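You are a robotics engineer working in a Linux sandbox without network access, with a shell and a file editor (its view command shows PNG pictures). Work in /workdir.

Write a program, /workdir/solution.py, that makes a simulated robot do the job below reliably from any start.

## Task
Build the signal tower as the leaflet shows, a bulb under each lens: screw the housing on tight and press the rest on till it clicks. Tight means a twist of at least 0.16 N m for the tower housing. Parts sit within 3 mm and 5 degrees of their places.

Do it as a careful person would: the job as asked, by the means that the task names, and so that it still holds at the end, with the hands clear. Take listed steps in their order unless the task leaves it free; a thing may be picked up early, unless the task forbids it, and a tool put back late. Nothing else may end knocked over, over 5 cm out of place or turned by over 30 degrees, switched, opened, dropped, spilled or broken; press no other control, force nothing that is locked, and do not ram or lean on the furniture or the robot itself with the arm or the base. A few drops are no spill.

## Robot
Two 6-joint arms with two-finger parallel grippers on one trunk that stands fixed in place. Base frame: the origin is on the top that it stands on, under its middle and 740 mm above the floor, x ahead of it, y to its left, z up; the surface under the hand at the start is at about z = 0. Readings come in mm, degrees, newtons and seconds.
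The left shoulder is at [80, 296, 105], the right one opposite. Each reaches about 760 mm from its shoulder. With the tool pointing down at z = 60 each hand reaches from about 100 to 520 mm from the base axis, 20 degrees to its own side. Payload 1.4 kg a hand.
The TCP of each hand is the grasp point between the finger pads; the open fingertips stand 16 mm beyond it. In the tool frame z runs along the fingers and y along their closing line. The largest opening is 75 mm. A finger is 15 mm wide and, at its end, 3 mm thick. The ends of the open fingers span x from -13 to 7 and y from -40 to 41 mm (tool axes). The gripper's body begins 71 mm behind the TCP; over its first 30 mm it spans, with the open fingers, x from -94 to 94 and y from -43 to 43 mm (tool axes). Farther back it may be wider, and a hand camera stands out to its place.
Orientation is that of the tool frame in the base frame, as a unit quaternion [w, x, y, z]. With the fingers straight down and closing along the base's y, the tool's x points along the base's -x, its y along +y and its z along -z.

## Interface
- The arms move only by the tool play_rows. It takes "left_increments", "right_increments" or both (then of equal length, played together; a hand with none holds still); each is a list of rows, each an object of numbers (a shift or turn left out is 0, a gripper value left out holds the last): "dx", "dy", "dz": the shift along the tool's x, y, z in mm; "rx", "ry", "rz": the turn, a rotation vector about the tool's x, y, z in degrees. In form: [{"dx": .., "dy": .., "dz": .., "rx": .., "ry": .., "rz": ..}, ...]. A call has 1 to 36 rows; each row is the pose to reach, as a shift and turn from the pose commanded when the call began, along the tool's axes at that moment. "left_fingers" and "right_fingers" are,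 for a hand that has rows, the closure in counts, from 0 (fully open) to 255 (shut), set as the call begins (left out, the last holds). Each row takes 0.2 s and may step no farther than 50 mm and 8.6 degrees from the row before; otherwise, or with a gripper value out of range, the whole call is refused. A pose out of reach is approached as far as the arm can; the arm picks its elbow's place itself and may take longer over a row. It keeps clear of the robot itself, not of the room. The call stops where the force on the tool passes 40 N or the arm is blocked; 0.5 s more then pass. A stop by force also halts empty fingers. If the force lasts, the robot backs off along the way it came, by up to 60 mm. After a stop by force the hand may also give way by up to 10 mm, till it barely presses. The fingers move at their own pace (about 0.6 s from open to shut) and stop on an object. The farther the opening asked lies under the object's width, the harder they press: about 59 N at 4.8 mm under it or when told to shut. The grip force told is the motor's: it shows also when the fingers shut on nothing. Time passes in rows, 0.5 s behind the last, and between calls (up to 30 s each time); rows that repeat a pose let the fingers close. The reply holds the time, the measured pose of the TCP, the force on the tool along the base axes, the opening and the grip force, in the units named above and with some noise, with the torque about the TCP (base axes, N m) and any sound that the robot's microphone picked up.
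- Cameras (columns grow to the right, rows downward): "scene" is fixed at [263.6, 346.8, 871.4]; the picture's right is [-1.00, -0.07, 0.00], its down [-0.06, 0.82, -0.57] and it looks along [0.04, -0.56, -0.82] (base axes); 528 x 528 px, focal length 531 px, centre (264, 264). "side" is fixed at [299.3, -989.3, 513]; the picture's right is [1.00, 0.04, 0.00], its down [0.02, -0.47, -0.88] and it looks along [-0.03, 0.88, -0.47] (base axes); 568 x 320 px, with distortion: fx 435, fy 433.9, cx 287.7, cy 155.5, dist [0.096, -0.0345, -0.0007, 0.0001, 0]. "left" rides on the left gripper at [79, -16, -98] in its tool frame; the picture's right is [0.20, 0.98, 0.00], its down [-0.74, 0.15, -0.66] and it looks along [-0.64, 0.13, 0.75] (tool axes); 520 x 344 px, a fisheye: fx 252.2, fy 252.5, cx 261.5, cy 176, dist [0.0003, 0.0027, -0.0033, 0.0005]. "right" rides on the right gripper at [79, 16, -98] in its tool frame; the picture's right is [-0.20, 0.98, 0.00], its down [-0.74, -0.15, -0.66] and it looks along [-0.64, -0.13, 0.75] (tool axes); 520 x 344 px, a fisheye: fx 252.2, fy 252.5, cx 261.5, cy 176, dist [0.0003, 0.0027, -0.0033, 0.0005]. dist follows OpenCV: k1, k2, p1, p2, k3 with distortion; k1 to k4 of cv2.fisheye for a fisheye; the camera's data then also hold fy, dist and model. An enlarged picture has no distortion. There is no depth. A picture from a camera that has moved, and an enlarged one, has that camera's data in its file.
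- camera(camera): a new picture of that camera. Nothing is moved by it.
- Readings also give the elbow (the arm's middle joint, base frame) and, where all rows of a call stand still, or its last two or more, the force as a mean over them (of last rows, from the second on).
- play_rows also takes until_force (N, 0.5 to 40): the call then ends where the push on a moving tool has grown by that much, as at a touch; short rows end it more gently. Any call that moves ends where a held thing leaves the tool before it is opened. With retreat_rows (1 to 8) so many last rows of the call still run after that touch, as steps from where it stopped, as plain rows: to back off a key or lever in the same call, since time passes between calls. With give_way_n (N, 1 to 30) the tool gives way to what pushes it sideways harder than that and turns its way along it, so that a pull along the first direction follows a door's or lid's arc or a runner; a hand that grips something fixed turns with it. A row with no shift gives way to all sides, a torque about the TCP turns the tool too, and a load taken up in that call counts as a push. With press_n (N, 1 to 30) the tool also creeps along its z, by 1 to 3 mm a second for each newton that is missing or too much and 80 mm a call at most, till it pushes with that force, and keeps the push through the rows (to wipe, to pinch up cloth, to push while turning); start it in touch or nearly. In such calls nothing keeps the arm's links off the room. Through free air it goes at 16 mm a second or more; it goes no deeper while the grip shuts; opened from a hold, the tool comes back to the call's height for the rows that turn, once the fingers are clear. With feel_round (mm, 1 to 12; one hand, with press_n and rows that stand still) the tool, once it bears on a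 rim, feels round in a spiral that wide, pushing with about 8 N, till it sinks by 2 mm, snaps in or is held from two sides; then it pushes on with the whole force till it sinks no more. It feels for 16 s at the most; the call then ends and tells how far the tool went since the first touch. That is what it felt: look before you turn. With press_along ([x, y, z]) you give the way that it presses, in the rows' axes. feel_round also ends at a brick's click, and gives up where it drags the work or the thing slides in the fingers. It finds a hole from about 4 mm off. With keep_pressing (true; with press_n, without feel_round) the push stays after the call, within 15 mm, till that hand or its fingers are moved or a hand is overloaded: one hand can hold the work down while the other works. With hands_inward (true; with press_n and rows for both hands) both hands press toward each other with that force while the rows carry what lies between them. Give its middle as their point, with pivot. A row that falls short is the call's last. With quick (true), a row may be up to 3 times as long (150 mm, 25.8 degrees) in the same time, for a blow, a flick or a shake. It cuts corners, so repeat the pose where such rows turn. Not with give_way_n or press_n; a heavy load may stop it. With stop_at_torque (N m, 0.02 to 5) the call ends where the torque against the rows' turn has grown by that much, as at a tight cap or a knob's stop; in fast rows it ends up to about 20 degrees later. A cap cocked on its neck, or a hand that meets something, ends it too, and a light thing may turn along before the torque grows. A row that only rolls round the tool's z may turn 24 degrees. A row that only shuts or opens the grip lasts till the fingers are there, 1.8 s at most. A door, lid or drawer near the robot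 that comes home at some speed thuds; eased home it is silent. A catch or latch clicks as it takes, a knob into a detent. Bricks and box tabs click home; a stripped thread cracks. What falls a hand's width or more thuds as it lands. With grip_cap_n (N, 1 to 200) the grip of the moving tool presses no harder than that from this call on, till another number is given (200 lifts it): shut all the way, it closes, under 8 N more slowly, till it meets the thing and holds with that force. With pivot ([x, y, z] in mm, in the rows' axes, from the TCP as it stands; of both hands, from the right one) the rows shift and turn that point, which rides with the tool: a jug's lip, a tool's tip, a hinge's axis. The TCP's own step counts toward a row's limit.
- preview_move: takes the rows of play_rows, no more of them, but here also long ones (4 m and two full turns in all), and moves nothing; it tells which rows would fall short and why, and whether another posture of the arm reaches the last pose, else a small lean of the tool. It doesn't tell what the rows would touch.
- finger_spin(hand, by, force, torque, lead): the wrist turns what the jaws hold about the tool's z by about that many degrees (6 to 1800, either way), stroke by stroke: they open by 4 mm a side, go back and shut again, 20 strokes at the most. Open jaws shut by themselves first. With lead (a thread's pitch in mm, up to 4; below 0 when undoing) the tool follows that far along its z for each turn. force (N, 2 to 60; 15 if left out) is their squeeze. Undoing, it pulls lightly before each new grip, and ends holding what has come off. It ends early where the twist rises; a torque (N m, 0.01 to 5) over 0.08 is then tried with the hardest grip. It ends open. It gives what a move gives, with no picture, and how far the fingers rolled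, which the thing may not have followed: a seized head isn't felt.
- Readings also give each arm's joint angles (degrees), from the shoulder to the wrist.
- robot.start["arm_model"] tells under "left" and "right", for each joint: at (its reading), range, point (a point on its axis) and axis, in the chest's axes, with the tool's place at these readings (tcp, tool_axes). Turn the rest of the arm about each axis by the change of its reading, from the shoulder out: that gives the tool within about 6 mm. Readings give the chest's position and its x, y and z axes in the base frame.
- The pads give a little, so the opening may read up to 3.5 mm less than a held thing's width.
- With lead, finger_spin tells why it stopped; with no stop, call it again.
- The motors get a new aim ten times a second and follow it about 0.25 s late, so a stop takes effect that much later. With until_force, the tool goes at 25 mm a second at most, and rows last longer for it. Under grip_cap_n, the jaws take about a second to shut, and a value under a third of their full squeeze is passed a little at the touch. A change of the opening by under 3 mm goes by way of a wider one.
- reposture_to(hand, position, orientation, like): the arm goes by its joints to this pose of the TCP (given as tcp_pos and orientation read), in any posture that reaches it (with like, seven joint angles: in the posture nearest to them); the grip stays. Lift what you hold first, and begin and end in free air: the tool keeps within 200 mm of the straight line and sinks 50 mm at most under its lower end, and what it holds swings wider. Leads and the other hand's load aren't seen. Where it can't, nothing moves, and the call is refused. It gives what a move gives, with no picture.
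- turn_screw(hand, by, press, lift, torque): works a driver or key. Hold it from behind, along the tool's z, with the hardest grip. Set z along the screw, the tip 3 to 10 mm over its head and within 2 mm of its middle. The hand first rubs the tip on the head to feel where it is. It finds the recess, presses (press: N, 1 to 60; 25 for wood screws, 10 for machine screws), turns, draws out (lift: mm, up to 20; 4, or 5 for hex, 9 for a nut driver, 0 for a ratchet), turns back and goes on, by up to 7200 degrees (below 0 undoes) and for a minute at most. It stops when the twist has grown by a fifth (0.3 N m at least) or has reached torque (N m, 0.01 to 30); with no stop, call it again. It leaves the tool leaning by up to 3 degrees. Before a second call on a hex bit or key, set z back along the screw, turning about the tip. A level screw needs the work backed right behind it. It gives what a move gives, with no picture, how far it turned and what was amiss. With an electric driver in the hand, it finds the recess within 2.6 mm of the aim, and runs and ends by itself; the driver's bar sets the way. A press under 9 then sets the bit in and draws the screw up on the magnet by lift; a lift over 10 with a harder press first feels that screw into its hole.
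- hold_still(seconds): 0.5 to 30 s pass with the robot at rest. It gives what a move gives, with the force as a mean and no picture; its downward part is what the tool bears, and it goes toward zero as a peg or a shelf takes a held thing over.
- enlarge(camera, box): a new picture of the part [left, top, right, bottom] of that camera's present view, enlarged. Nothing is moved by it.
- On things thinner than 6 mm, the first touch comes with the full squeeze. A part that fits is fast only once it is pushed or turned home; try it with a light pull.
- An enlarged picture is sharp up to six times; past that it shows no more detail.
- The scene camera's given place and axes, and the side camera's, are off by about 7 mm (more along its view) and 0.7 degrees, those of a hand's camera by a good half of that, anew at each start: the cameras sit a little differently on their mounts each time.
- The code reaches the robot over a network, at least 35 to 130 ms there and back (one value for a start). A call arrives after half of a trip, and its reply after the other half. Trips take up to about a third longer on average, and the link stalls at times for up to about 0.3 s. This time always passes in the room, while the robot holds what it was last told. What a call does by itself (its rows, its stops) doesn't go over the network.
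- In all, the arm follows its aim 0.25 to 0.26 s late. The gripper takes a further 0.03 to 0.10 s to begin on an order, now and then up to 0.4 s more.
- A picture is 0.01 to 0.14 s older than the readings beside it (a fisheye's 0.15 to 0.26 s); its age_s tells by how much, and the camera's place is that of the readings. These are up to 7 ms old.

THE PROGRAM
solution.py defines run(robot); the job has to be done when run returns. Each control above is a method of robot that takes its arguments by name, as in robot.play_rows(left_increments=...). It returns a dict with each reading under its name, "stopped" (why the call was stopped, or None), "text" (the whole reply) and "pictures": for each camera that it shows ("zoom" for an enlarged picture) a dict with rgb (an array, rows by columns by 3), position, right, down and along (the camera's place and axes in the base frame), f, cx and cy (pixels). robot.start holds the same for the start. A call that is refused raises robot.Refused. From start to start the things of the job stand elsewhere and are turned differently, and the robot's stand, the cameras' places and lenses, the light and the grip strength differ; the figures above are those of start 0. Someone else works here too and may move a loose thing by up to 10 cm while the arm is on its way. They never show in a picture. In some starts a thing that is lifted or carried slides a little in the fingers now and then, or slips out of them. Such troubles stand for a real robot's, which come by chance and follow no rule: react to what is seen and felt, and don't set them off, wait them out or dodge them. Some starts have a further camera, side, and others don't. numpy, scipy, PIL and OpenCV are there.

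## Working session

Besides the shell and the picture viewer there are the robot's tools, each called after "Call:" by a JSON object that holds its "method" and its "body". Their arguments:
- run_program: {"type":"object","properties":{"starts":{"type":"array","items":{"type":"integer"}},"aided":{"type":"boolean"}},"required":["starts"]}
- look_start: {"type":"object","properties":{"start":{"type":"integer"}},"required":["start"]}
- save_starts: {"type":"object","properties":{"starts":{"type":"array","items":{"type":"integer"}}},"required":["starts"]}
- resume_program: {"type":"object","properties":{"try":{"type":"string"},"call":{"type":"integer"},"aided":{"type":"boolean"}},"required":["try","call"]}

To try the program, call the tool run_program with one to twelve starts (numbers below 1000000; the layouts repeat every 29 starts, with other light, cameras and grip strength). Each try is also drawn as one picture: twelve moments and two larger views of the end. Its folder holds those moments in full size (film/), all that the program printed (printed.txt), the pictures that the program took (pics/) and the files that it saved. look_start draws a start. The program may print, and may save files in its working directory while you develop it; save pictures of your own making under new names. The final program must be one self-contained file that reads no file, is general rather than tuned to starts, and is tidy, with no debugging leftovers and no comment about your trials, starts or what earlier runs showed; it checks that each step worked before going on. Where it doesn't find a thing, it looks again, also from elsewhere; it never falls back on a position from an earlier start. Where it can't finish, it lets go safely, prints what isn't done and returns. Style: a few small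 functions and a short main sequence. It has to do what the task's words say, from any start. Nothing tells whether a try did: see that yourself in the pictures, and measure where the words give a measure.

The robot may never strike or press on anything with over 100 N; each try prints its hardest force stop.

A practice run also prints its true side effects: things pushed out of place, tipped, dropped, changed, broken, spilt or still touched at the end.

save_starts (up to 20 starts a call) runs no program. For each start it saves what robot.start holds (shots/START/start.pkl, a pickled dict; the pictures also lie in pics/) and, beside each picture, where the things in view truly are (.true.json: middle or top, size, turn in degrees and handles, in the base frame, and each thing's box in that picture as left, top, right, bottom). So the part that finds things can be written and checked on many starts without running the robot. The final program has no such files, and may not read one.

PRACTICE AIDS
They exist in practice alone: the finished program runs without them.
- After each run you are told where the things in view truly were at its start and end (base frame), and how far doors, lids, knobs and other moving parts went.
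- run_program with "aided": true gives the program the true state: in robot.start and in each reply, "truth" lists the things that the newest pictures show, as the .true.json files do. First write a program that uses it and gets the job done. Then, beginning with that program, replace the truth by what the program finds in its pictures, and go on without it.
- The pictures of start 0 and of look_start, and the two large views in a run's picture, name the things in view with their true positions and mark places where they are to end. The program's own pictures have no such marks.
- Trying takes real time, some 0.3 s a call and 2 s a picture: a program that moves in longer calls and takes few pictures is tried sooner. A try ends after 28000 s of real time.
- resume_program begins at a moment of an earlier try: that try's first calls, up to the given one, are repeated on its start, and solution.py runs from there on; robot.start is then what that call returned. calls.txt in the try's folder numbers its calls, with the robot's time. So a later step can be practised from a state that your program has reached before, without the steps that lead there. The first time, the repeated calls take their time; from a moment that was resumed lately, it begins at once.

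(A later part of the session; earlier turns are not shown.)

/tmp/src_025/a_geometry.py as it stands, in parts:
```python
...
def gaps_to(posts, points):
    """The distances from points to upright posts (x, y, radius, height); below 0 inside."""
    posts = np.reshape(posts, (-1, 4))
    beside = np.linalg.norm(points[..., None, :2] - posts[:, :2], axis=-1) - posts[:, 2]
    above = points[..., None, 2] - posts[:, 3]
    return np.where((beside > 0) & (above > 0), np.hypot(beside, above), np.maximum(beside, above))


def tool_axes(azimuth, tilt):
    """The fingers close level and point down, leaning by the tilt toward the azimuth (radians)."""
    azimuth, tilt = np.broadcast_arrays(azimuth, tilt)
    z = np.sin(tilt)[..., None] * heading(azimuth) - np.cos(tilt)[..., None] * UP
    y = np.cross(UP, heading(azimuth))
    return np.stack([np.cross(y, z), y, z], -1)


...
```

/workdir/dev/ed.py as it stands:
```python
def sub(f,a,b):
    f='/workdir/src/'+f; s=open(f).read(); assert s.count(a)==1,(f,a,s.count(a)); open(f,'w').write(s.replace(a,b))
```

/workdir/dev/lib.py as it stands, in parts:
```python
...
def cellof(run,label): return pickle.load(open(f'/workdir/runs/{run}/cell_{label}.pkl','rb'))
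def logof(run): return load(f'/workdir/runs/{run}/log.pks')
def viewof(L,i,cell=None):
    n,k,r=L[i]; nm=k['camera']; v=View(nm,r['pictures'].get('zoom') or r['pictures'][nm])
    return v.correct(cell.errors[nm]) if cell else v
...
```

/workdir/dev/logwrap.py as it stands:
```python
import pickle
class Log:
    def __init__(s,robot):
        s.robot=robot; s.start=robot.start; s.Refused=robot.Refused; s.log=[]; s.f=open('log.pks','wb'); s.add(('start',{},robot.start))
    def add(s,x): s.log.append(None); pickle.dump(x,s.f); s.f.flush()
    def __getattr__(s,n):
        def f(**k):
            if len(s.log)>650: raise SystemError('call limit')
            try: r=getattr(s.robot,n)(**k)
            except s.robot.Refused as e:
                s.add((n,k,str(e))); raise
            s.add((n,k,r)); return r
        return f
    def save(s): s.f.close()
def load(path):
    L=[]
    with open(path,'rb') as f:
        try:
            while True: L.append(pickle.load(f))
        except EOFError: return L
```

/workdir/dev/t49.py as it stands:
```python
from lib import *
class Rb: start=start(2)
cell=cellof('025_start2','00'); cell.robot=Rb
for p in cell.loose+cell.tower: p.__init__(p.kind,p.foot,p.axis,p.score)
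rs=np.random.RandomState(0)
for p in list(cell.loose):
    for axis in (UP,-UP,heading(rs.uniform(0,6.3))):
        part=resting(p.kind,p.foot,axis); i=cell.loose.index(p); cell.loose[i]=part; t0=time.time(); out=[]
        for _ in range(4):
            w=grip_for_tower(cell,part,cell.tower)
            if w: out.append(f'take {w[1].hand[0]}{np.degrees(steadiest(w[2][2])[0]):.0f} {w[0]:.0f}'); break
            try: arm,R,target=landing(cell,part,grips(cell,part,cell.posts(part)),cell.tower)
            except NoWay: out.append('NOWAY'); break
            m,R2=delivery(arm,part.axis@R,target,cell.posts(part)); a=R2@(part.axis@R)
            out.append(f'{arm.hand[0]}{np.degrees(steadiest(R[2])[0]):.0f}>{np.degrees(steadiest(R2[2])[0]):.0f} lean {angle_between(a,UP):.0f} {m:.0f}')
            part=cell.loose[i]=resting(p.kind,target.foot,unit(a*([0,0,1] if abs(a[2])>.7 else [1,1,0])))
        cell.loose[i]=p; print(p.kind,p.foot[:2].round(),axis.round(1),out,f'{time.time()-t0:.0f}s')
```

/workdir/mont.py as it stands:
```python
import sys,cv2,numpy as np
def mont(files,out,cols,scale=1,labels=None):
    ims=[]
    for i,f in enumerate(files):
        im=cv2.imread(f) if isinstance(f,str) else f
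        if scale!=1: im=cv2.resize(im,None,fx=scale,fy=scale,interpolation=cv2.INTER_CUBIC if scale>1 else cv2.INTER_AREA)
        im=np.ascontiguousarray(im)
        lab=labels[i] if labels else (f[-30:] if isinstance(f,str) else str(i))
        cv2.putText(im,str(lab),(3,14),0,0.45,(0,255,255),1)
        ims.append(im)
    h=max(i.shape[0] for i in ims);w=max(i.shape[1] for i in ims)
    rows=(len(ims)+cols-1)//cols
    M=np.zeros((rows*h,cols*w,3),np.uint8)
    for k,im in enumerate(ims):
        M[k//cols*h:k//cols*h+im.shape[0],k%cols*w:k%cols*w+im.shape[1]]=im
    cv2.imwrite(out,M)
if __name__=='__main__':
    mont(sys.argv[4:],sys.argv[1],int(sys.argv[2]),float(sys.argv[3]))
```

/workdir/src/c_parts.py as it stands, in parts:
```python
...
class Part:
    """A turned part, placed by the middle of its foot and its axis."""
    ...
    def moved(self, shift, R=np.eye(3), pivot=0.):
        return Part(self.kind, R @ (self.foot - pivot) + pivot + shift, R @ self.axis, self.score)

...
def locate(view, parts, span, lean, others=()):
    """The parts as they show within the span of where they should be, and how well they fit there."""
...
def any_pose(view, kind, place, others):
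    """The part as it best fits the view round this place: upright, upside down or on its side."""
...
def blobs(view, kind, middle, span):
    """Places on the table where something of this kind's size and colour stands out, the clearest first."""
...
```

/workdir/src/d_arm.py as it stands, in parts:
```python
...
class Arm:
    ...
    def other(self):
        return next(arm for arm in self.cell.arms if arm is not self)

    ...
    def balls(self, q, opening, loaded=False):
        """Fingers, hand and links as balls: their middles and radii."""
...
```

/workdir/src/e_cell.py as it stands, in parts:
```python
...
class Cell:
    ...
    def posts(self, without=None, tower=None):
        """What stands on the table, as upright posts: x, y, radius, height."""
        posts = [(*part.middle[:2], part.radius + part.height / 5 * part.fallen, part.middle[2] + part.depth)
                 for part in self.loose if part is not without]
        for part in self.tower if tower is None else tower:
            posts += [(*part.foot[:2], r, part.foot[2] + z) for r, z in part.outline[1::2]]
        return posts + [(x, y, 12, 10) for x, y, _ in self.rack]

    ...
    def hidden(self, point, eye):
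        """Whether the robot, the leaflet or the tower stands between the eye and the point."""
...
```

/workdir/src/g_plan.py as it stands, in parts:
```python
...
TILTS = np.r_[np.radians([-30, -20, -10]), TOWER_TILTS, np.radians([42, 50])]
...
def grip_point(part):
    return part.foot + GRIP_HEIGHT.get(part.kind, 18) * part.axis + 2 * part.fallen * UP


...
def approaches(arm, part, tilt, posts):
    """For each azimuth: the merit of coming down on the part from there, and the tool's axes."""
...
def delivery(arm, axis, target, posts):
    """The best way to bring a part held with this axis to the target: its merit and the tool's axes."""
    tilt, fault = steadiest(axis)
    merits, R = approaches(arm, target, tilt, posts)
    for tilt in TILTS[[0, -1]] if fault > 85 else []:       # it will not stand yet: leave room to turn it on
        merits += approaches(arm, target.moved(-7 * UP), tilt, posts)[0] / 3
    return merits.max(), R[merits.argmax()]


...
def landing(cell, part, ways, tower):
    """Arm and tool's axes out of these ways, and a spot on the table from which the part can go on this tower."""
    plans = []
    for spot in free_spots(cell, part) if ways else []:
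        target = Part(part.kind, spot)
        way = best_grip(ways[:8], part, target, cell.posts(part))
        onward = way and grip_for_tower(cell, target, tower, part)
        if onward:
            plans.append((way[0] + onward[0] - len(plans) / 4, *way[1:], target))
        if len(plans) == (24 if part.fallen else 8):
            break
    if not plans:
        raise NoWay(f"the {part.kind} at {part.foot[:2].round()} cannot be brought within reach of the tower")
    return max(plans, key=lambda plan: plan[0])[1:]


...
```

```bash
cd /workdir/dev; python3 - <<'E'
from ed import sub
sub('g_plan.py','''    for tilt in TILTS[[0, -1]] if fault > 85 else []:       # it will not stand yet: leave room to turn it on
        merits += approaches(arm, target.moved(-7 * UP), tilt, posts)[0] / 3
''','''    if fault > 85:      # it will not stand yet: leave room to turn it on
        lying = target.moved((target.radius - grip_point(target)[2]) * UP)
        merits += approaches(arm, lying, TILTS[0 if tilt > 0 else -1], posts)[0] / 3
''')
E
sed -i 's/for p in list(cell.loose):/for p in list(cell.loose)[:6]:/' t49.py; timeout 560 python3 -u t49.py 2>&1 | cut -c1-190
```

```text
green [173. 455.] [0. 0. 1.] ['take l22 -5'] 0s
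green [173. 455.] [-0. -0. -1.] ['l50>-30 lean 100 -16', 'l50>-30 lean 10 -11', 'take l22 -4'] 19s
green [173. 455.] [-1.  -0.3  0. ] ['l0>0 lean 90 -6', 'l50>-30 lean 10 -13', 'take l22 -3'] 19s
cap [260. 447.] [0. 0. 1.] ['take l15 -5'] 0s
cap [260. 447.] [-0. -0. -1.] ['l0>0 lean 180 -6', 'l15>15 lean 180 -10', 'l15>15 lean 180 -10', 'l15>15 lean 180 -10'] 47s
cap [260. 447.] [-0.2 -1.   0. ] ['l50>-30 lean 10 -14', 'take l22 -4'] 10s
orange [ 179. -172.] [0. 0. 1.] ['take l22 -3'] 0s
orange [ 179. -172.] [-0. -0. -1.] ['r50>-30 lean 100 -16', 'r50>-30 lean 10 -11', 'take l22 -3'] 27s
orange [ 179. -172.] [-0.8 -0.6  0. ] ['r0>0 lean 90 -6', 'r50>-30 lean 10 -12', 'take l22 -3'] 25s
housing [ 389. -220.] [0. 0. 1.] ['take r22 -4'] 0s
housing [ 389. -220.] [-0. -0. -1.] ['r50>-30 lean 100 -17', 'r50>-30 lean 10 -13', 'take r22 -4'] 18s
housing [ 389. -220.] [-1.  -0.3  0. ] ['r50>-30 lean 10 -13', 'take r22 -4'] 7s
buzzer [352. 225.] [0. 0. 1.] ['take l22 -4'] 0s
buzzer [352. 225.] [-0. -0. -1.] ['l50>-30 lean 100 -17', 'l50>-30 lean 10 -14', 'take l22 -4'] 21s
buzzer [352. 225.] [-0.9  0.5  0. ] ['l50>-30 lean 10 -14', 'take l22 -4'] 10s
blue [ 302. -151.] [0. 0. 1.] ['take l28 -4'] 0s
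blue [ 302. -151.] [-0. -0. -1.] ['r50>-30 lean 100 -16', 'r50>-30 lean 10 -12', 'take r22 -4'] 17s
blue [ 302. -151.] [-0.6 -0.8  0. ] ['r50>-30 lean 10 -12', 'take r22 -4'] 9s
```

```bash
cd /workdir/dev; python3 - <<'E'
from ed import sub
sub('g_plan.py','''    merits, R = approaches(arm, target, tilt, posts)
    if fault > 85:      # it will not stand yet: leave room to turn it on
        lying = target.moved((target.radius - grip_point(target)[2]) * UP)
        merits += approaches(arm, lying, TILTS[0 if tilt > 0 else -1], posts)[0] / 3
''','''    lying = fault > 85
    target = target.moved(lying * (target.radius + 2 - grip_point(target)[2]) * UP)
    merits, R = approaches(arm, target, tilt, posts)
    if lying:       # leave room for the grip that turns it on
        merits += approaches(arm, target, TILTS[0 if tool_axes(0, tilt)[0] @ axis > 0 else -1], posts)[0] / 3
''')
sub('g_plan.py','(24 if part.fallen else 8)','(16 if part.fallen else 8)')
E
sed -i "s/for p in list(cell.loose)\[:6\]:/for p in [p for p in cell.loose if p.kind in ('cap','bulb')]:/" t49.py; timeout 560 python3 -u t49.py 2>&1 | cut -c1-190
```

```text
cap [260. 447.] [0. 0. 1.] ['take l15 -5'] 0s
cap [260. 447.] [-0. -0. -1.] ['l-30>50 lean 100 -14', 'l15>15 lean 90 -9', 'l15>15 lean 90 -9', 'l15>15 lean 90 -9'] 29s
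cap [260. 447.] [-1.  -0.3  0. ] ['l50>-30 lean 10 -14', 'take l22 -4'] 7s
bulb [296.   8.] [0. 0. 1.] ['take l22 -3'] 0s
bulb [296.   8.] [-0. -0. -1.] ['r22>22 lean 180 -11', 'r22>22 lean 180 -10', 'r22>22 lean 180 -10', 'r15>15 lean 180 -10'] 45s
bulb [296.   8.] [-0.2 -1.   0. ] ['r42>-30 lean 18 -12', 'take l22 -3'] 11s
bulb [350. 376.] [0. 0. 1.] ['take l22 -3'] 0s
bulb [350. 376.] [-0. -0. -1.] ['l22>22 lean 180 -10', 'l22>22 lean 180 -10', 'l22>22 lean 180 -10', 'l22>22 lean 180 -10'] 31s
bulb [350. 376.] [-0.8 -0.6  0. ] ['l42>-30 lean 18 -12', 'take l22 -3'] 9s
bulb [406. 134.] [0. 0. 1.] ['take l22 -3'] 0s
bulb [406. 134.] [-0. -0. -1.] ['l15>15 lean 180 -12', 'l15>15 lean 180 -12', 'l15>15 lean 180 -12', 'l15>15 lean 180 -12'] 39s
bulb [406. 134.] [-1.  -0.3  0. ] ['l42>-30 lean 18 -14', 'take l22 -3'] 8s
bulb [ 77. 149.] [0. 0. 1.] ['take r28 -4'] 0s
bulb [ 77. 149.] [-0. -0. -1.] ['l8>8 lean 180 -8', 'r22>22 lean 180 -13', 'l15>15 lean 180 -8', 'r15>15 lean 180 -12'] 44s
bulb [ 77. 149.] [-0.9  0.5  0. ] ['r35>35 lean 90 -10', 'l-30>50 lean 10 -7', 'take l22 -3'] 28s
```

Call:
{"method": "run_program", "body": {"starts": [0,4,6,10], "aided": true}}

```text
start 0: the program ran to its end; ended at 726 s after 313 calls; force stops 0; side effects: none; picture: runs/026_start0/film.png
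truly, at the start (base frame, mm): tower housing middle [372.0, -224.0, 21.0], turned -113.0 degrees; led bulb middle [289.0, -17.0, 13.0], turned 162.0 degrees; lens middle [580.0, -338.0, 21.0], turned 113.0 degrees; led bulb middle [110.0, 148.0, 13.0], turned -36.0 degrees; lens middle [363.0, -87.0, 21.0], turned 98.0 degrees; led bulb middle [112.0, -156.0, 13.0], turned -59.0 degrees; lens middle [301.0, -388.0, 21.0], turned 0.0 degrees; led bulb middle [280.0, -313.0, 13.0], turned -112.0 degrees; lens middle [146.0, -224.0, 21.0], turned -60.0 degrees; buzzer middle [425.0, -321.0, 16.0], turned 162.0 degrees; tower cap middle [234.0, -244.0, 10.0], turned -143.0 degrees; leaflet middle [558.0, -2.0, 133.0], turned -41.0 degrees
truly, at the end (base frame, mm): tower housing middle [283.0, -141.0, 29.0], turned -90.0 degrees; lens middle [283.0, -141.0, 63.0], turned 145.0 degrees; led bulb middle [283.0, -141.0, 158.0], turned -95.0 degrees; lens middle [283.0, -141.0, 97.0], turned 129.0 degrees; led bulb middle [283.0, -141.0, 90.0], turned -29.0 degrees; lens middle [283.0, -141.0, 131.0], turned 50.0 degrees; led bulb middle [283.0, -141.0, 124.0], turned -63.0 degrees; lens middle [283.0, -141.0, 166.0], turned -40.0 degrees; buzzer middle [283.0, -141.0, 195.0], turned -168.0 degrees; tower cap middle [283.0, -141.0, 213.0], turned -92.0 degrees; leaflet middle [558.0, -2.0, 133.0], turned -41.0 degrees
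trouble: the blue is not where it was
trouble: the left arm fell short
trouble: the left arm fell short
The tower is built. [1169s cpu 179]

start 4: the program ran to its end; ended at 858 s after 285 calls; force stops 0; side effects: none; picture: runs/026_start4/film.png
truly, at the start (base frame, mm): tower housing middle [409.0, -519.0, 21.0], turned 149.0 degrees; led bulb middle [196.0, -363.0, 13.0], turned 0.0 degrees; lens middle [592.0, -330.0, 21.0], turned 104.0 degrees; led bulb middle [447.0, -275.0, 13.0], turned -141.0 degrees; lens middle [395.0, -83.0, 21.0], turned 49.0 degrees; led bulb middle [169.0, -275.0, 13.0], turned -18.0 degrees; lens middle [384.0, -381.0, 21.0], turned 69.0 degrees; led bulb middle [246.0, -315.0, 13.0], turned -8.0 degrees; lens middle [267.0, -16.0, 21.0], turned -144.0 degrees; buzzer middle [299.0, -267.0, 16.0], turned -30.0 degrees; tower cap middle [10.0, -123.0, 10.0], turned 69.0 degrees; leaflet middle [577.0, -12.0, 133.0], turned -50.0 degrees
truly, at the end (base frame, mm): tower housing middle [354.0, -212.0, 29.0], turned -157.0 degrees; led bulb middle [196.0, -363.0, 13.0], turned 0.0 degrees; lens middle [354.0, -212.0, 63.0], turned 124.0 degrees; led bulb middle [354.0, -212.0, 56.0], turned -121.0 degrees; lens middle [395.0, -83.0, 21.0], turned 49.0 degrees; led bulb middle [169.0, -275.0, 13.0], turned -18.0 degrees; lens middle [384.0, -381.0, 21.0], turned 69.0 degrees; led bulb middle [215.0, -220.0, 13.0], turned 3.0 degrees; lens middle [267.0, -16.0, 21.0], turned -144.0 degrees; buzzer middle [299.0, -267.0, 16.0], turned -30.0 degrees; tower cap middle [10.0, -123.0, 10.0], turned 69.0 degrees
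trouble: the bulb is not where it was
trouble: no hand can bring the bulb to the tower
trouble: no hand can bring the bulb to the tower
Not done: bulb, green, bulb, orange, bulb, red, buzzer, cap (it failed again and again). [1337s cpu 387]

start 6: the program ran to its end; ended at 1042 s after 407 calls; force stops 0; side effects: none; picture: runs/026_start6/film.png
truly, at the start (base frame, mm): tower housing middle [157.0, -150.0, 21.0], turned -45.0 degrees; led bulb middle [203.0, 362.0, 13.0], turned 99.0 degrees; lens middle [445.0, -137.0, 21.0], turned -104.0 degrees; led bulb middle [335.0, 416.0, 13.0], turned 118.0 degrees; lens middle [340.0, 85.0, 21.0], turned 3.0 degrees; led bulb middle [346.0, 237.0, 13.0], turned -111.0 degrees; lens middle [250.0, 65.0, 21.0], turned -10.0 degrees; led bulb middle [133.0, 467.0, 13.0], turned 50.0 degrees; lens middle [375.0, 164.0, 21.0], turned -165.0 degrees; buzzer middle [153.0, 239.0, 16.0], turned 175.0 degrees; tower cap middle [433.0, 530.0, 10.0], turned -5.0 degrees; leaflet middle [579.0, 168.0, 133.0], turned -90.0 degrees
truly, at the end (base frame, mm): tower housing middle [300.0, 200.0, 29.0], turned 40.0 degrees; led bulb middle [300.0, 200.0, 90.0], turned 109.0 degrees; lens middle [300.0, 200.0, 63.0], turned -97.0 degrees; led bulb middle [300.0, 200.0, 124.0], turned 78.0 degrees; lens middle [300.0, 200.0, 97.0], turned 3.0 degrees; led bulb middle [300.0, 200.0, 56.0], turned -171.0 degrees; lens middle [300.0, 200.0, 131.0], turned 20.0 degrees; led bulb middle [300.0, 200.0, 158.0], turned -71.0 degrees; lens middle [300.0, 200.0, 166.0], turned 165.0 degrees; buzzer middle [300.0, 200.0, 195.0], turned -175.0 degrees; tower cap middle [300.0, 200.0, 213.0], turned -55.0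 degrees
trouble: the blue is not where it was
trouble: the right arm fell short
trouble: the right arm fell short
The tower is built. [1627s cpu 350]

start 10: the program ran to its end; ended at 501 s after 189 calls; force stops 0; side effects: none; picture: runs/026_start10/film.png
truly, at the start (base frame, mm): tower housing middle [154.0, 209.0, 21.0], turned 76.0 degrees; led bulb middle [192.0, 334.0, 13.0], turned -101.0 degrees; lens middle [203.0, 101.0, 21.0], turned -73.0 degrees; led bulb middle [149.0, 346.0, 13.0], turned 160.0 degrees; lens middle [402.0, 266.0, 21.0], turned -38.0 degrees; led bulb middle [215.0, 227.0, 13.0], turned -153.0 degrees; lens middle [120.0, -14.0, 21.0], turned -128.0 degrees; led bulb middle [121.0, 408.0, 13.0], turned -105.0 degrees; lens middle [263.0, 714.0, 21.0], turned -145.0 degrees; buzzer middle [377.0, 353.0, 16.0], turned 24.0 degrees; tower cap middle [392.0, 444.0, 10.0], turned -106.0 degrees; leaflet middle [593.0, 239.0, 133.0], turned -94.0 degrees
truly, at the end (base frame, mm): tower housing middle [300.0, 300.0, 29.0], turned 88.0 degrees; led bulb middle [300.0, 300.0, 90.0], turned -151.0 degrees; lens middle [300.0, 300.0, 63.0], turned 8.0 degrees; led bulb middle [149.0, 346.0, 13.0], turned 160.0 degrees; lens middle [300.0, 300.0, 97.0], turned -29.0 degrees; led bulb middle [300.0, 300.0, 56.0], turned -153.0 degrees; lens middle [120.0, -14.0, 21.0], turned -128.0 degrees; led bulb middle [121.0, 408.0, 13.0], turned -105.0 degrees; lens middle [263.0, 714.0, 21.0], turned -145.0 degrees; buzzer middle [377.0, 353.0, 16.0], turned 24.0 degrees; tower cap middle [392.0, 444.0, 10.0], turned -106.0 degrees; leaflet middle [593.0, 239.0, 133.0], turned -94.0 degrees
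trouble: the left hand does not get to its place
trouble: no hand can bring the bulb to the tower
trouble: no hand can bring the bulb to the tower
Not done: bulb, orange, bulb, red, buzzer, cap (it failed again and again). [813s cpu 158]
```

```bash
cd /workdir/runs; for s in 0 4; do echo "#### $s"; grep -v -E "^  (stroke|tower|miss|pressed|snapped|held)|^checkpoint" 026_start$s/out.txt | cut -c1-200; done
```

```text
#### 0
leaflet 18.52007351980812 [498.   -73.    -0.72]
wall (array([ 0.71,  0.7 , -0.  ]), np.float64(565.4704466699153))
leaflet 33.8427132697728 [499.   -74.    -0.72]
wall (array([ 0.71,  0.7 , -0.  ]), np.float64(565.4789427334434))
map base(281,-143|0.86) red(145,-228|0.89) blue(581,-340|0.88) cap(233,-246|0.96) hous(372,-227|0.84) gree(363,-88|0.90) bulb(110,-158|0.85) buzz(424,-324|0.82) bulb(289,-18|0.74) oran(300,-392|0.92) 
survey time 153 rack 79
== housing t 158 call 16
take housing [ 371.74 -226.66    0.  ] right 22.0 -3.2
  sight housing [-1.1   2.81  1.51] 0.79 housing
  sight housing [-0.31 -0.28 -0.12] 0.74 housing
  stuck housing [2.03 0.29 3.21] 30
tighten right 19 0.0
  sight base [-0.23  1.34 -0.49] 0.85 None
  gap [np.float32(0.77731866), np.float32(0.7934755)]
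== bulb t 382 call 59
take bulb [288.3  -17.83   0.  ] right 22.0 -2.7
  sight bulb [-1.61 -0.4   1.55] 0.67 None
  sight bulb [ 0.61  0.29 -0.32] 0.58 None
  stuck bulb [-0.82 -1.52  4.85] 77
== blue t 437 call 81
take blue [ 581.36 -339.52    0.  ] right 28.0 -3.1
  sight blue [ 7.29 14.54 13.92] 0.25 None
  sight blue [ 7.91 14.62 13.48] 0.25 None
trouble: the blue is not where it was
== blue t 449 call 86
  search right [(array([ 650., -316.,   20.]), np.float32(0.8)), (array([ 656., -315.,   20.]), np.float32(0.83))]
  examine blue [ 650.38 -315.62    0.  ] [(array([ 651.77, -313.87,   24.35]), array([0., 0., 1.]), np.float32(0.8215971))]
take blue [ 651.77 -313.87    3.85] right 35.0 -12.1
  sight blue [ 0.69 -1.19  0.1 ] 0.86 blue
  sight blue [-0.58  0.16  0.26] 0.75 None
== bulb t 533 call 109
take bulb [ 111.15 -157.74    0.  ] left 35.0 -3.6
  sight bulb [ 2.53 -0.54  2.93] 0.64 None
  sight bulb [ 1.51 -0.04 -0.4 ] 0.59 None
== green t 592 call 130
take green [363.4  -86.27   0.  ] right 22.0 -3.8
  sight green [ 0.73 -1.08  0.47] 0.85 green
  sight green [-0.75  0.63  0.07] 0.83 None
== bulb t 648 call 149
take bulb [ 280.03 -313.35    0.  ] right 22.0 -3.8
  sight bulb [-1.16  1.03  1.75] 0.7 bulb
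  sight bulb [ 0.23 -1.05 -0.12] 0.65 None
== orange t 695 call 169
take orange [ 301.18 -389.03    0.  ] right 22.0 -3.2
  sight orange [-0.38  0.95  1.15] 0.88 orange
  sight orange [ 0.45 -0.02 -0.6 ] 0.82 None
== bulb t 751 call 189
take bulb [110.45 148.61   0.  ] right 35.0 -3.6
  sight bulb [-1.27 -0.81  1.41] 0.66 bulb
  sight bulb [-0.72 -0.24 -0.14] 0.58 bulb
== red t 807 call 210
take red [ 146.58 -225.12    0.  ] left 35.0 -6.6
  sight red [-3.67  0.31  1.36] 0.84 red
trouble: the left arm fell short
== red t 826 call 216
  search right []
  search right []
  search right []
  search left [(array([ 146., -223.,   20.]), np.float32(0.83)), (array([ 148., -228.,   19.]), np.float32(0.82))]
  examine red [ 146.   -223.38    0.  ] [(array([ 147.82, -225.13,   20.5 ]), array([0., 0., 1.]), np.float32(0.89918023))]
ferry red [ 147.82 -225.13   -0.  ] [0. 0. 1.] [  90. -150.    0.] left 42.0 42.0
  sight red [-2.1  -0.11 -0.2 ] 0.85 red
trouble: the left arm fell short
== red t 897 call 232
  search right []
  search right []
  search right []
  search left [(array([ 146., -223.,   20.]), np.float32(0.82)), (array([ 148., -229.,   19.]), np.float32(0.83))]
  examine red [ 146.   -222.75    0.  ] [(array([ 146.16, -224.01,   20.84]), array([0., 0., 1.]), np.float32(0.93873125))]
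ferry red [ 146.16 -224.01    0.34] [0. 0. 1.] [ 300. -330.    0.] right 0.0 0.0
  sight red [ 0.14 -0.22  0.21] 0.93 red
  sight red [-0.43  0.18  0.16] 0.91 red
take red [ 300.45 -329.41    0.  ] right 28.0 -3.7
  sight red [ 0.34 -0.93  0.53] 0.82 red
  sight red [ 0.41  0.8  -0.34] 0.82 None
== buzzer t 1071 call 279
take buzzer [ 425.18 -321.56    0.  ] right 28.0 -4.1
  sight buzzer [ 0.91  1.18 -0.12] 0.88 buzzer
  sight buzzer [-0.01 -0.53 -0.06] 0.86 buzzer
== cap t 1114 call 295
take cap [ 234.06 -243.98    0.  ] right 35.0 -6.8
  sight cap [-0.26 -0.62 -0.06] 0.8 None
  sight cap [ 0.61  0.19 -0.43] 0.73 None
The tower is built.
#### 4
leaflet 16.081972383187455 [510.   -69.    -0.88]
wall (array([ 0.62,  0.78, -0.  ]), np.float64(542.3540108592933))
leaflet 27.353377103964323 [513.   -70.    -0.88]
wall (array([ 0.65,  0.76, -0.  ]), np.float64(560.0940334194372))
map base(355,-214|0.82) gree(398,-84|0.93) red(268,-18|0.93) cap(10,-125|0.87) oran(387,-384|0.93) blue(596,-332|0.91) hous(413,-522|0.85) buzz(301,-269|0.89) bulb(198,-366|0.90) bulb(248,-318|0.84) b
survey time 381 rack 63
== housing t 382 call 67
take housing [ 412.64 -521.93    0.  ] right 22.0 -3.3
  sight housing [0.15 1.37 2.23] 0.77 housing
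  sight housing [-0.58 -0.49 -0.36] 0.72 None
  stuck housing [1.8  0.09 3.32] 83
tighten right 19 0.0
  sight base [-1.46  2.37 -2.85] 0.83 None
  gap [np.float32(0.8286493), np.float32(0.8251408)]
== bulb t 536 call 113
take bulb [ 449.2  -276.59    0.  ] right 22.0 -3.0
  sight bulb [-1.54 -1.32  1.37] 0.74 bulb
  sight bulb [-0.21  0.42  0.25] 0.71 None
== blue t 581 call 130
take blue [ 595.53 -331.49    0.  ] right 28.0 -3.3
  sight blue [-0.81  1.14  0.39] 0.85 blue
  sight blue [-0.24  0.02 -0.1 ] 0.83 None
== bulb t 634 call 149
take bulb [ 247.87 -317.82    0.  ] right 22.0 -4.2
  sight bulb [10.16 -3.04 -0.17] 0.18 None
  sight bulb [ 7.39 -0.78  2.03] 0.17 None
trouble: the bulb is not where it was
== bulb t 647 call 155
  search right [(array([ 218., -222.,   13.]), np.float32(0.55)), (array([ 347., -188.,   10.]), np.float32(0.68)), (array([ 424., -403.,    4.]), np.float32(0.6))]
  examine bulb [ 217.8  -222.25    0.  ] []
  examine bulb [ 347.31 -187.75    0.  ] []
  examine bulb [ 423.77 -403.12    0.  ] []
  search right [(array([ 217., -222.,   13.]), np.float32(0.78)), (array([ 215., -222.,   18.]), np.float32(0.82)), (array([ 361., -182.,    6.]), np.float32(0.6))]
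  search right [(array([ 428., -380.,    9.]), np.float32(0.59))]
  search left [(array([ 219., -227.,   14.]), np.float32(0.7)), (array([ 392., -430.,    4.]), np.float32(0.64))]
  examine bulb [ 391.91 -429.53    0.  ] []
  search scene [(array([ 217., -222.,   13.]), np.float32(0.8)), (array([ 365., -179.,    6.]), np.float32(0.56)), (array([ 210., -218.,    9.]), np.float32(0.55))]
  search scene [(array([   8., -397.,   10.]), np.float32(0.65))]
  examine bulb [   8.46 -397.29    0.  ] []
  search scene [(array([ 366., -189.,   17.]), np.float32(0.63)), (array([ 325., -197.,    8.]), np.float32(0.56))]
  search scene [(array([ 371., -349.,    9.]), np.float32(0.54))]
  examine bulb [ 370.78 -349.3     0.  ] []
  search scene [(array([ 217., -223.,   13.]), np.float32(0.72)), (array([ 217., -223.,   13.]), np.float32(0.74)), (array([159., -88.,   9.]), np.float32(0.55))]
  examine bulb [158.81 -87.73   0.  ] []
  search scene [(array([ 367., -185.,    6.]), np.float32(0.59)), (array([387., -45.,   7.]), np.float32(0.55))]
  examine bulb [386.85 -44.86   0.  ] []
  search scene [(array([  84., -472.,    6.]), np.float32(0.62))]
  examine bulb [  84.05 -471.81    0.  ] []
  search scene []
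  search scene []
  search scene [(array([ -27., -361.,    4.]), np.float32(0.6)), (array([-100., -290.,   10.]), np.float32(0.55))]
  examine bulb [ -99.66 -290.01    0.  ] []
  search scene [(array([ 371., -349.,   10.]), np.float32(0.53))]
  search scene [(array([  82., -470.,    9.]), np.float32(0.52))]
  search scene []
  search scene []
  search scene []
  search scene []
  search scene [(array([387., -45.,   8.]), np.float32(0.53))]
  search scene []
  search scene [(array([ 371., -347.,    8.]), np.float32(0.54))]
  search scene []
  search scene []
  search scene []
  search scene [(array([ 413., -396.,   10.]), np.float32(0.52))]
  search scene [(array([  81., -469.,    9.]), np.float32(0.6))]
  search scene []
  search scene []
  search scene []
  search scene []
  search scene []
  search side [(array([ 217., -223.,   13.]), np.float32(0.62)), (array([ 156., -273.,    6.]), np.float32(0.7)), (array([219.,  22.,  12.]), np.float32(0.68))]
  examine bulb [ 155.73 -272.8     0.  ] []
  examine bulb [219.37  22.43   0.  ] []
  search side [(array([ 181., -361.,    3.]), np.float32(0.6))]
  examine bulb [ 181.   -361.31    0.  ] []
  search side [(array([ 216., -223.,   13.]), np.float32(0.6)), (array([228.,  32.,  13.]), np.float32(0.63)), (array([215.,  22.,  11.]), np.float32(0.62))]
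  search side [(array([220.,  26.,  14.]), np.float32(0.76)), (array([ 165., -269.,    3.]), np.float32(0.68))]
  search side [(array([233.,  37.,  12.]), np.float32(0.71)), (array([ 192., -359.,    7.]), np.float32(0.68))]
  search side [(array([ 190., -358.,    2.]), np.float32(0.67)), (array([ 165., -270.,    2.]), np.float32(0.6))]
  search side [(array([ 187., -365.,    8.]), np.float32(0.7)), (array([ 158., -275.,    8.]), np.float32(0.69))]
  search side [(array([215., -88.,  12.]), np.float32(0.71)), (array([ 272., -185.,    8.]), np.float32(0.61))]
  examine bulb [214.8  -88.25   0.  ] []
  examine bulb [ 272.2  -185.37    0.  ] []
  search right [(array([ 218., -222.,   13.]), np.float32(0.42)), (array([ 355., -185.,    7.]), np.float32(0.7)), (array([ 423., -400.,    9.]), np.float32(0.67))]
  search right [(array([ 217., -222.,   13.]), np.float32(0.82)), (array([ 217., -223.,   14.]), np.float32(0.83)), (array([ 355., -187.,   10.]), np.float32(0.65))]
  search right [(array([ 217., -222.,   13.]), np.float32(0.81)), (array([ 216., -222.,   14.]), np.float32(0.81)), (array([ 355., -186.,    8.]), np.float32(0.67))]
  search right [(array([ 217., -223.,   13.]), np.float32(0.77)), (array([ 217., -222.,   13.]), np.float32(0.78)), (array([ 427., -400.,   10.]), np.float32(0.68))]
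  search right [(array([ 217., -222.,   13.]), np.float32(0.8)), (array([ 217., -222.,   13.]), np.float32(0.84)), (array([ 425., -192.,    6.]), np.float32(0.82))]
  examine bulb [ 424.78 -192.44    0.  ] [(array([ 404.56, -201.03,    6.53]), array([-0.92,  0.39, -0.03]), np.float32(0.6450021))]
trouble: no hand can bring the bulb to the tower
== bulb t 1331 call 284
trouble: no hand can bring the bulb to the tower
Not done: bulb, green, bulb, orange, bulb, red, buzzer, cap (it failed again and again).
```

```bash
cd /workdir/runs; for s in 6 10; do echo "#### $s"; grep -v -E "^  (stroke|tower|miss|pressed|snapped|held|sight)|^checkpoint" 026_start$s/out.txt | cut -c1-200 | uniq -c | cut -c5-; done; cd ../dev; python3 - <<'E'
from lib import *
L=logof('026_start4')
for i in range(149,168):
    n,k,r=L[i]; print(i,n,{a:(len(b) if isinstance(b,list) and a!='box' else b) for a,b in k.items() if a!='box'}, r['right_tcp_pos'] if 'right_tcp_pos' in r else '', r.get('stopped'))
E
```

```text
#### 6
  1 leaflet 23.58709072749205 [489.   173.    -1.56]
  1 wall (array([ 1.  ,  0.01, -0.  ]), np.float64(773.571502123388))
  1 leaflet 47.91907546323739 [490.   171.    -1.56]
  1 wall (array([ 1.  , -0.03,  0.  ]), np.float64(768.3258678050471))
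  1 map base(301,199|0.85) oran(252,64|0.93) gree(341,84|0.91) cap(434,530|0.92) red(377,164|0.91) bulb(205,361|0.85) bulb(337,415|0.85) blue(447,-139|0.91) bulb(348,236|0.81) buzz(155,238|0.94) bulb(134,
  1 survey time 508 rack 128
  1 == housing t 510 call 98
  1 take housing [ 158.14 -150.21    0.  ] left 22.0 -3.9
  1   stuck housing [2.26 0.28 3.15] 114
  1 tighten left 19 0.0
  1   gap [np.float32(0.8345341), np.float32(0.82253265)]
  1 == bulb t 667 call 143
  1 take bulb [347.82 236.02   0.  ] left 15.0 -6.2
  1 == blue t 708 call 159
  1 take blue [ 447.1  -138.62    0.  ] right 35.0 -4.7
  1 trouble: the blue is not where it was
  1 == blue t 726 call 165
  1   search right [(array([ 517., -102.,   20.]), np.float32(0.85)), (array([ 516., -102.,   21.]), np.float32(0.84))]
  1   examine blue [ 516.62 -102.25    0.  ] [(array([ 518.42, -101.23,   22.87]), array([0., 0., 1.]), np.float32(0.88376826))]
  1 take blue [ 518.42 -101.23    2.37] right 35.0 -6.6
  1 == bulb t 817 call 193
  1 take bulb [204.81 360.9    0.  ] left 15.0 -6.3
  1 == green t 870 call 213
  1 take green [341.45  84.33   0.  ] left 28.0 -4.4
  1 == bulb t 928 call 232
  1 take bulb [337.47 414.99   0.  ] left 22.0 -3.1
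  1 == orange t 989 call 249
  1 take orange [251.86  64.12   0.  ] left 22.0 -3.3
  1 == bulb t 1047 call 267
  1 take bulb [134.75 465.66   0.  ] left 22.0 -4.8
  1 == red t 1087 call 283
  1 take red [377.66 163.61   0.  ] left 22.0 -8.9
  1 == buzzer t 1142 call 301
  1 ferry buzzer [154.77 238.39   0.  ] [0. 0. 1.] [180. 120.   0.] right 42.0 42.0
  1 trouble: the right arm fell short
  1 == buzzer t 1170 call 307
  1   search left [(array([299., 200.,  10.]), np.float32(0.73)), (array([244., 333.,  23.]), np.float32(0.63))]
  1   examine buzzer [244.2  333.28   0.  ] []
  1   search left [(array([281., 216.,  15.]), np.float32(0.66)), (array([80., 60.,  9.]), np.float32(0.62))]
  1   examine buzzer [80.06 59.73  0.  ] []
  1   search right [(array([152., 236.,  16.]), np.float32(0.76)), (array([153., 235.,  14.]), np.float32(0.84)), (array([109., 206.,  30.]), np.float32(0.57))]
  1   examine buzzer [152.   236.38   0.  ] [(array([155.29, 238.33,  16.42]), array([0., 0., 1.]), np.float32(0.84602255))]
  1 ferry buzzer [155.29 238.33   0.92] [0. 0. 1.] [180. 120.   0.] right 35.0 35.0
  1 trouble: the right arm fell short
  1 == buzzer t 1314 call 333
  1   search left [(array([281., 193.,  16.]), np.float32(0.61))]
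  1   search left [(array([287., 181.,  15.]), np.float32(0.64)), (array([81., 60., 13.]), np.float32(0.63))]
  1   examine buzzer [80.67 59.73  0.  ] []
  1   search right [(array([153., 237.,  16.]), np.float32(0.76)), (array([-33.,  84.,  16.]), np.float32(0.47)), (array([154., 236.,  13.]), np.float32(0.84)), (array([54., 59., 28.]), np.float32(0.62))]
  1   examine buzzer [153.   237.38   0.  ] [(array([153.03, 239.06,  16.2 ]), array([0., 0., 1.]), np.float32(0.84593505))]
  1 ferry buzzer [153.03 239.06   0.7 ] [0. 0. 1.] [180. 120.   0.] right 35.0 35.0
  1 take buzzer [179.8  121.91   0.  ] left 28.0 -5.6
  1 == cap t 1548 call 389
  1 take cap [434.86 530.06   0.  ] left 35.0 -4.8
  1 The tower is built.
#### 10
  1 leaflet 24.45800652231901 [507.   241.    -1.64]
  1 wall (array([ 1., -0.,  0.]), np.float64(779.292675937621))
  1 leaflet 43.62358299129078 [504.   241.    -1.64]
  1 wall (array([ 1.  , -0.04,  0.  ]), np.float64(747.9102988843881))
  1 map base(299,298|0.82) blue(203,99|0.94) oran(119,-17|0.91) gree(403,264|0.89) hous(154,209|0.87) buzz(377,350|0.84) bulb(215,225|0.89) bulb(193,333|0.82) red(264,713|0.88) cap(393,442|0.87) bulb(149,
  1 survey time 283 rack 68
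  1 == housing t 284 call 37
  1 take housing [154.08 208.67   0.  ] left 8.0 -7.0
  1   stuck housing [1.43 0.38 3.27] 52
  1 tighten left 19 0.0
  1   gap [np.float32(0.8056589), np.float32(0.76853454)]
  1 == bulb t 453 call 81
  1 take bulb [214.76 225.13   0.  ] left 15.0 -4.5
  1 == blue t 500 call 97
  1 take blue [203.08  99.58   0.  ] left 22.0 -3.4
  1 == bulb t 562 call 117
  1 take bulb [192.54 333.45   0.  ] left 8.0 -7.9
  1 == green t 613 call 136
  1 take green [402.49 263.96   0.  ] left 15.0 -4.5
  1 == bulb t 667 call 157
  1 take bulb [122.05 405.95   0.  ] left 8.0 -9.2
  1 trouble: the left hand does not get to its place
  1 == bulb t 682 call 165
  1   search left [(array([288., 524.,  12.]), np.float32(0.64)), (array([256., 396.,   6.]), np.float32(0.57))]
  1   examine bulb [288.46 523.75   0.  ] []
  1   examine bulb [256.34 396.1    0.  ] []
  1   search left [(array([238., 515.,  12.]), np.float32(0.57))]
  1   examine bulb [238.27 514.54   0.  ] []
  1   search left [(array([282., 271.,  10.]), np.float32(0.75)), (array([337., 324.,   7.]), np.float32(0.6))]
  1   examine bulb [281.73 271.36   0.  ] []
  1   examine bulb [337.48 324.48   0.  ] [(array([324.02, 322.17,   7.01]), array([-0.99,  0.15,  0.04]), np.float32(0.59522855))]
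  1 trouble: no hand can bring the bulb to the tower
  1 == bulb t 808 call 188
  1 trouble: no hand can bring the bulb to the tower
  1 Not done: bulb, orange, bulb, red, buzzer, cap (it failed again and again).
149 play_rows {'right_increments': 7} [350.8, -211.0, 112.7] None
150 play_rows {'right_increments': 16, 'right_fingers': 123} [242.7, -312.3, 62.6] None
151 enlarge {'camera': 'right'}  None
152 hold_still {'seconds': 1} [242.7, -312.3, 62.5] None
153 enlarge {'camera': 'right'}  None
154 hold_still {'seconds': 1} [242.6, -312.3, 62.4] None
155 play_rows {'right_increments': 7} [244.0, -311.5, 106.4] None
156 play_rows {'right_increments': 11, 'right_fingers': 0} [261.5, -316.7, 148.4] None
157 camera {'camera': 'right'}  None
158 play_rows {'right_increments': 11} [191.9, -454.4, 147.1] None
159 play_rows {'left_increments': 25, 'left_fingers': 0} [192.1, -454.5, 147.2] None
160 enlarge {'camera': 'left'}  None
161 play_rows {'left_increments': 25} [192.2, -454.6, 147.3] None
162 play_rows {'right_increments': 11} [262.5, -316.6, 149.8] None
163 play_rows {'right_increments': 11} [191.2, -453.4, 148.3] None
164 play_rows {'left_increments': 29, 'left_fingers': 0} [191.3, -453.4, 148.3] None
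165 enlarge {'camera': 'left'}  None
166 play_rows {'left_increments': 29} [191.3, -453.4, 148.3] None
167 play_rows {'right_increments': 11} [263.5, -316.5, 150.3] None
```

```bash
cd /workdir/dev; python3 - <<'E'
from lib import *
SKIP=('left_','right_','chest','t:','left joints allow','right joints allow')
def extra(r): return [l[:300] for l in r['text'].split('\n') if l.strip() and not l.startswith(SKIP)]
for run,a,b,h in (('026_start0',210,216,'left'),('026_start6',302,307,'right'),('026_start10',157,166,'left')):
    L=logof(run); print(run)
    for i in range(a,b+1):
        n,k,r=L[i]
        if n=='play_rows': print(i,n,[x for x in k], r[h+'_tcp_pos'], r[h+'_joint angles'], r[h+'_force'],extra(r))
L=logof('026_start4'); v=viewof(L,160); cv2.imwrite('/workdir/v/a.png',v.rgb[...,::-1])
E
```

```text
026_start0
210 play_rows ['right_increments'] [277.0, 257.4, 150.5] [11.9, -5.5, 0.0, 103.4, 77.5, 90.5, -2.0] [-0.3, -0.8, -0.1] []
211 play_rows ['right_increments'] [277.0, 257.4, 150.5] [11.9, -5.5, 0.0, 103.4, 77.5, 90.5, -2.0] [-0.5, 0.0, 0.4] []
212 play_rows ['left_increments', 'left_fingers'] [136.8, -237.6, 86.3] [77.8, 40.7, 0.0, 62.9, 44.2, 67.6, -37.6] [-1.0, 1.7, 0.0] []
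214 play_rows ['left_increments'] [137.1, -242.1, 93.0] [77.6, 41.3, 0.0, 60.6, 45.2, 66.6, -37.7] [-0.3, 2.6, -0.5] []
215 play_rows ['left_increments'] [136.7, -241.8, 80.5] [77.6, 41.7, 0.0, 62.8, 43.2, 66.6, -37.9] [-0.8, 0.3, 1.0] ["left hand out of reach, approached as far as the arm can: row 4 (row 4: the arm would meet the robot's body; short by 11.0 mm and 0.0 degrees)"]
216 play_rows ['left_increments'] [137.2, -240.9, 123.8] [77.5, 42.4, 0.0, 51.7, 53.4, 66.5, -38.1] [0.8, -1.6, -0.1] []
026_start6
302 play_rows ['left_increments'] [197.9, -463.7, 154.3] [-50.4, -6.5, 0.0, 103.5, 78.8, 89.9, 1.6] [-0.2, 0.4, -0.1] []
303 play_rows ['right_increments', 'right_fingers'] [147.3, 242.3, 74.9] [74.8, 39.3, 0.0, 70.4, 33.9, 61.3, -34.2] [-1.2, -2.9, -1.0] []
305 play_rows ['right_increments'] [146.7, 244.2, 78.4] [74.8, 39.3, 0.0, 70.0, 33.9, 60.8, -34.7] [-0.8, -1.3, 0.0] []
306 play_rows ['right_increments'] [145.9, 242.9, 67.5] [74.8, 39.5, 0.0, 71.9, 32.0, 60.8, -34.7] [0.5, 1.5, 1.1] ["right hand out of reach, approached as far as the arm can: row 3 (row 3: the arm would meet the robot's body; short by 5.0 mm and 0.0 degrees)"]
307 play_rows ['right_increments'] [146.4, 244.3, 109.4] [74.8, 39.0, 0.0, 63.3, 40.9, 60.7, -34.7] [-0.6, -0.2, -1.2] []
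026_start10
157 play_rows ['left_increments'] [298.5, 297.9, 151.1] [1.1, -13.1, 0.0, 109.7, 66.7, 94.0, 11.8] [-0.9, -0.7, -0.2] []
158 play_rows ['left_increments', 'left_fingers'] [110.6, 416.7, 67.4] [-58.2, -34.0, 0.0, 140.6, 64.7, 87.4, -36.4] [0.7, 1.6, 0.4] []
160 play_rows ['left_increments'] [114.6, 416.0, 43.6] [-57.0, -32.9, 0.0, 145.6, 58.7, 87.1, -35.7] [0.2, -0.1, -0.7] []
162 play_rows ['left_increments'] [114.6, 416.0, 43.6] [-57.0, -32.9, 0.0, 145.6, 58.7, 87.1, -35.7] [0.0, 0.0, 0.5] ["left hand out of reach, approached as far as the arm can: row 2 (row 2: the arm would meet the robot's body; short by 6.0 mm and 0.0 degrees)"]
163 play_rows ['left_increments'] [114.6, 416.0, 43.6] [-57.0, -32.9, 0.0, 145.6, 58.7, 87.1, -35.7] [0.7, 0.2, -0.6] ["left hand out of reach, approached as far as the arm can: row 2 (row 2: the arm would meet the robot's body; short by 6.0 mm and 0.0 degrees)"]
164 play_rows ['left_increments'] [114.6, 416.0, 43.6] [-57.0, -32.9, 0.0, 145.6, 58.7, 87.1, -35.7] [-0.5, -0.2, 0.4] ["left hand out of reach, approached as far as the arm can: row 2 (row 2: the arm would meet the robot's body; short by 6.0 mm and 0.0 degrees)"]
165 play_rows ['left_increments'] [114.8, 414.9, 87.4] [-56.8, -34.0, 0.0, 136.1, 69.1, 87.2, -35.3] [-0.2, -1.3, -0.9] []
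166 play_rows ['left_increments', 'left_fingers'] [164.4, 483.6, 151.9] [-59.7, -6.4, 0.0, 104.0, 79.1, 91.1, 1.1] [0.1, -0.5, 1.0] []
```

View /workdir/v/a.png

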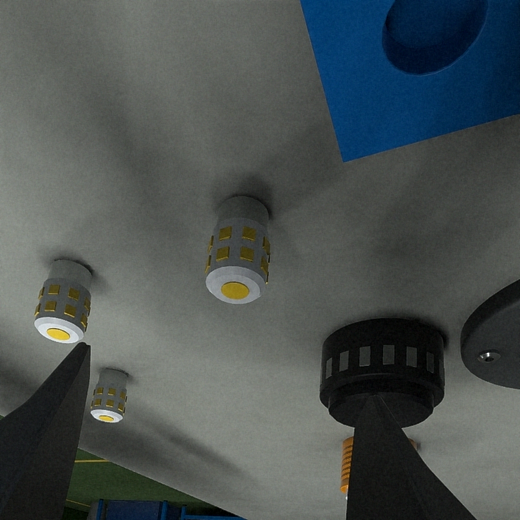

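```bash
cd /workdir/dev; cat > t52.py <<'E'
from lib import *
for run,i,h,lab,op in (('026_start0',215,'left','08',72),('026_start6',306,'right','09',72),('026_start10',162,'left','05',39),('026_start0',231,'left','08',72)):
    L=logof(run); cell=cellof(run,lab); cell.reply=L[i][2]
    if 'left_tcp_pos' not in cell.reply: print('no'); continue
    arm=[a for a in cell.arms if a.hand==h][0]; q=arm.q()
    m,r=arm.balls(q,op); g=gaps_to(FEET,m)-r[:,None]; g[-5:]=99
    j=np.argsort(g.min(1))[:4]
    print(run,i,[(int(k),m[k].round().tolist(),int(r[k]),int(g[k].argmin()),round(g[k].min())) for k in j], 'body' in cell.reply['text'])
    o,s=arm.other.balls(arm.other.q(),75); d=np.linalg.norm(m[:,None]-o,axis=-1)-r[:,None]-s; print('  other',d.min().round(),np.unravel_index(d.argmin(),d.shape))
    d=np.linalg.norm(m[:25,None]-m[-5:],axis=-1)-r[:25,None]-r[-5:]; print('  own upper',d.min().round(),np.unravel_index(d.argmin(),d.shape))
L=logof('026_start4'); cell=cellof('026_start4','03'); cell.reply=L[159][2]; v=viewof(L,160,cell)
cell.loose=[p for p in cell.loose if np.linalg.norm(p.foot-[248,-318,0])>10]
place=np.array([217.8,-222.25,0]); print(cell.hidden(place+25*UP,v.eye),gaps_to(cell.posts(),place+10*UP).min())
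p=any_pose(v,'bulb',place,cell.tower); print(p.middle,p.axis,p.score, blobs(v,'bulb',place,35))
print(locate(v,[Part('bulb',place)],15,3)[1],locate(v,[Part('bulb',place)],15,3)[0][0].foot,len(cell.sightings['left']))
E
python3 t52.py
```

```text
026_start0 215 [(15, [87.0, -226.0, 154.0], 15, 0, 16), (12, [106.0, -212.0, 97.0], 8, 1, 21), (20, [125.0, -220.0, 171.0], 28, 0, 24), (10, [108.0, -211.0, 76.0], 4, 1, 27)] True
  other 38.0 (np.int64(15), np.int64(36))
  own upper 239.0 (np.int64(23), np.int64(0))
026_start6 306 [(7, [102.0, 226.0, 147.0], 15, 5, 17), (4, [118.0, 219.0, 88.0], 8, 7, 27), (19, [142.0, 218.0, 161.0], 28, 5, 29), (2, [119.0, 219.0, 67.0], 4, 7, 31)] True
  other 49.0 (np.int64(7), np.int64(36))
  own upper 245.0 (np.int64(23), np.int64(0))
026_start10 162 [(16, [35.0, 356.0, 130.0], 20, 5, 11), (22, [71.0, 386.0, 143.0], 16, 5, 27), (13, [134.0, 370.0, 80.0], 14, 5, 28), (18, [137.0, 389.0, 120.0], 28, 5, 31)] True
  other 393.0 (np.int64(26), np.int64(26))
  own upper 16.0 (np.int64(16), np.int64(4))
026_start0 231 [(15, [94.0, -222.0, 153.0], 15, 0, 20), (12, [108.0, -212.0, 94.0], 8, 1, 22), (10, [109.0, -213.0, 73.0], 4, 1, 26), (8, [111.0, -210.0, 51.0], 4, 1, 29)] True
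  other 44.0 (np.int64(15), np.int64(36))
  own upper 246.0 (np.int64(23), np.int64(0))
False 31.976158313340648
[ 215.96 -225.58   20.6 ] [ 0.03 -0.08 -1.  ] 0.46649012 [array([ 220.6 , -240.45,    0.  ]), array([ 241.6 , -199.85,    0.  ])]
0.6637009 [ 214.47 -222.52   11.87] 8
```

```bash
cd /workdir; ls runs/024*; cat runs/024*/solution.py; ls -t dev/t4*.py | head -12; head -c 600 runs/024*/out.txt
```

```text
calls.txt
film
film.png
pics
prev.pkl
printed.txt
solution.py
import sys; sys.path.insert(0,'/workdir/dev')
from devrun import *
import re
def run(robot):
    cell=Cell(robot)
    for arm in cell.arms: arm.travel(arm.rest)
    P=[('bulb',149,346),('bulb',121,408),('bulb',169,275),('red',146,224),('buzzer',156,263),('housing',149,225),('cap',10,123),('buzzer',93,42),('red',31,112)]
    k=int(round(robot.start['left_tcp_pos'][0]*10+robot.start['left_tcp_pos'][1]*10))
    out=[]
    for kind,x,y in P:
        part=Part(kind,(x,y,0))
        for arm in cell.arms:
            arm.play([{}]*3,opening=gape(part))
        for arm in cell.arms:
            for tilt in np.radians([-20,-10,0,10,22,35,48]):
                for az in AZIMUTHS[::2]:
                    R=tool_axes(az,tilt); Q=arm.solve(grip_point(part)-R@TIP+np.array([90,60,45,30,15,0])[:,None]*UP,R)
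                    if arm.leeway(Q[2:]).min()<=0: continue
                    if arm.leeway(Q[:2]).min()<=0: Q=Q[2:]
                    c=arm.clearance(Q,gape(part),[]).min()
                    mid=arm.posture(Q[0,0],250,220,.4)
                    rows=arm.rows(np.vstack([np.linspace(arm.q(),mid,10)[1:],np.linspace(mid,Q[0],12)[1:-1],Q]))
                    try: t=robot.preview_move(**{arm.hand+'_increments':rows})['text']
                    except robot.Refused as e: t='REF '+str(e)
                    out.append((kind,x,y,arm.hand,tilt,az,Q[-1],c,len(rows),t))
    pickle.dump(out,open('prev.pkl','wb')); print(len(out))
dev/t49.py
dev/t48.py
dev/t47.py
dev/t46.py
dev/t45.py
dev/t44.py
dev/t43.py
dev/t42.py
dev/t41.py
dev/t40.py
dev/t4.pyhead: cannot open 'runs/024*/out.txt' for reading: No such file or directory
```

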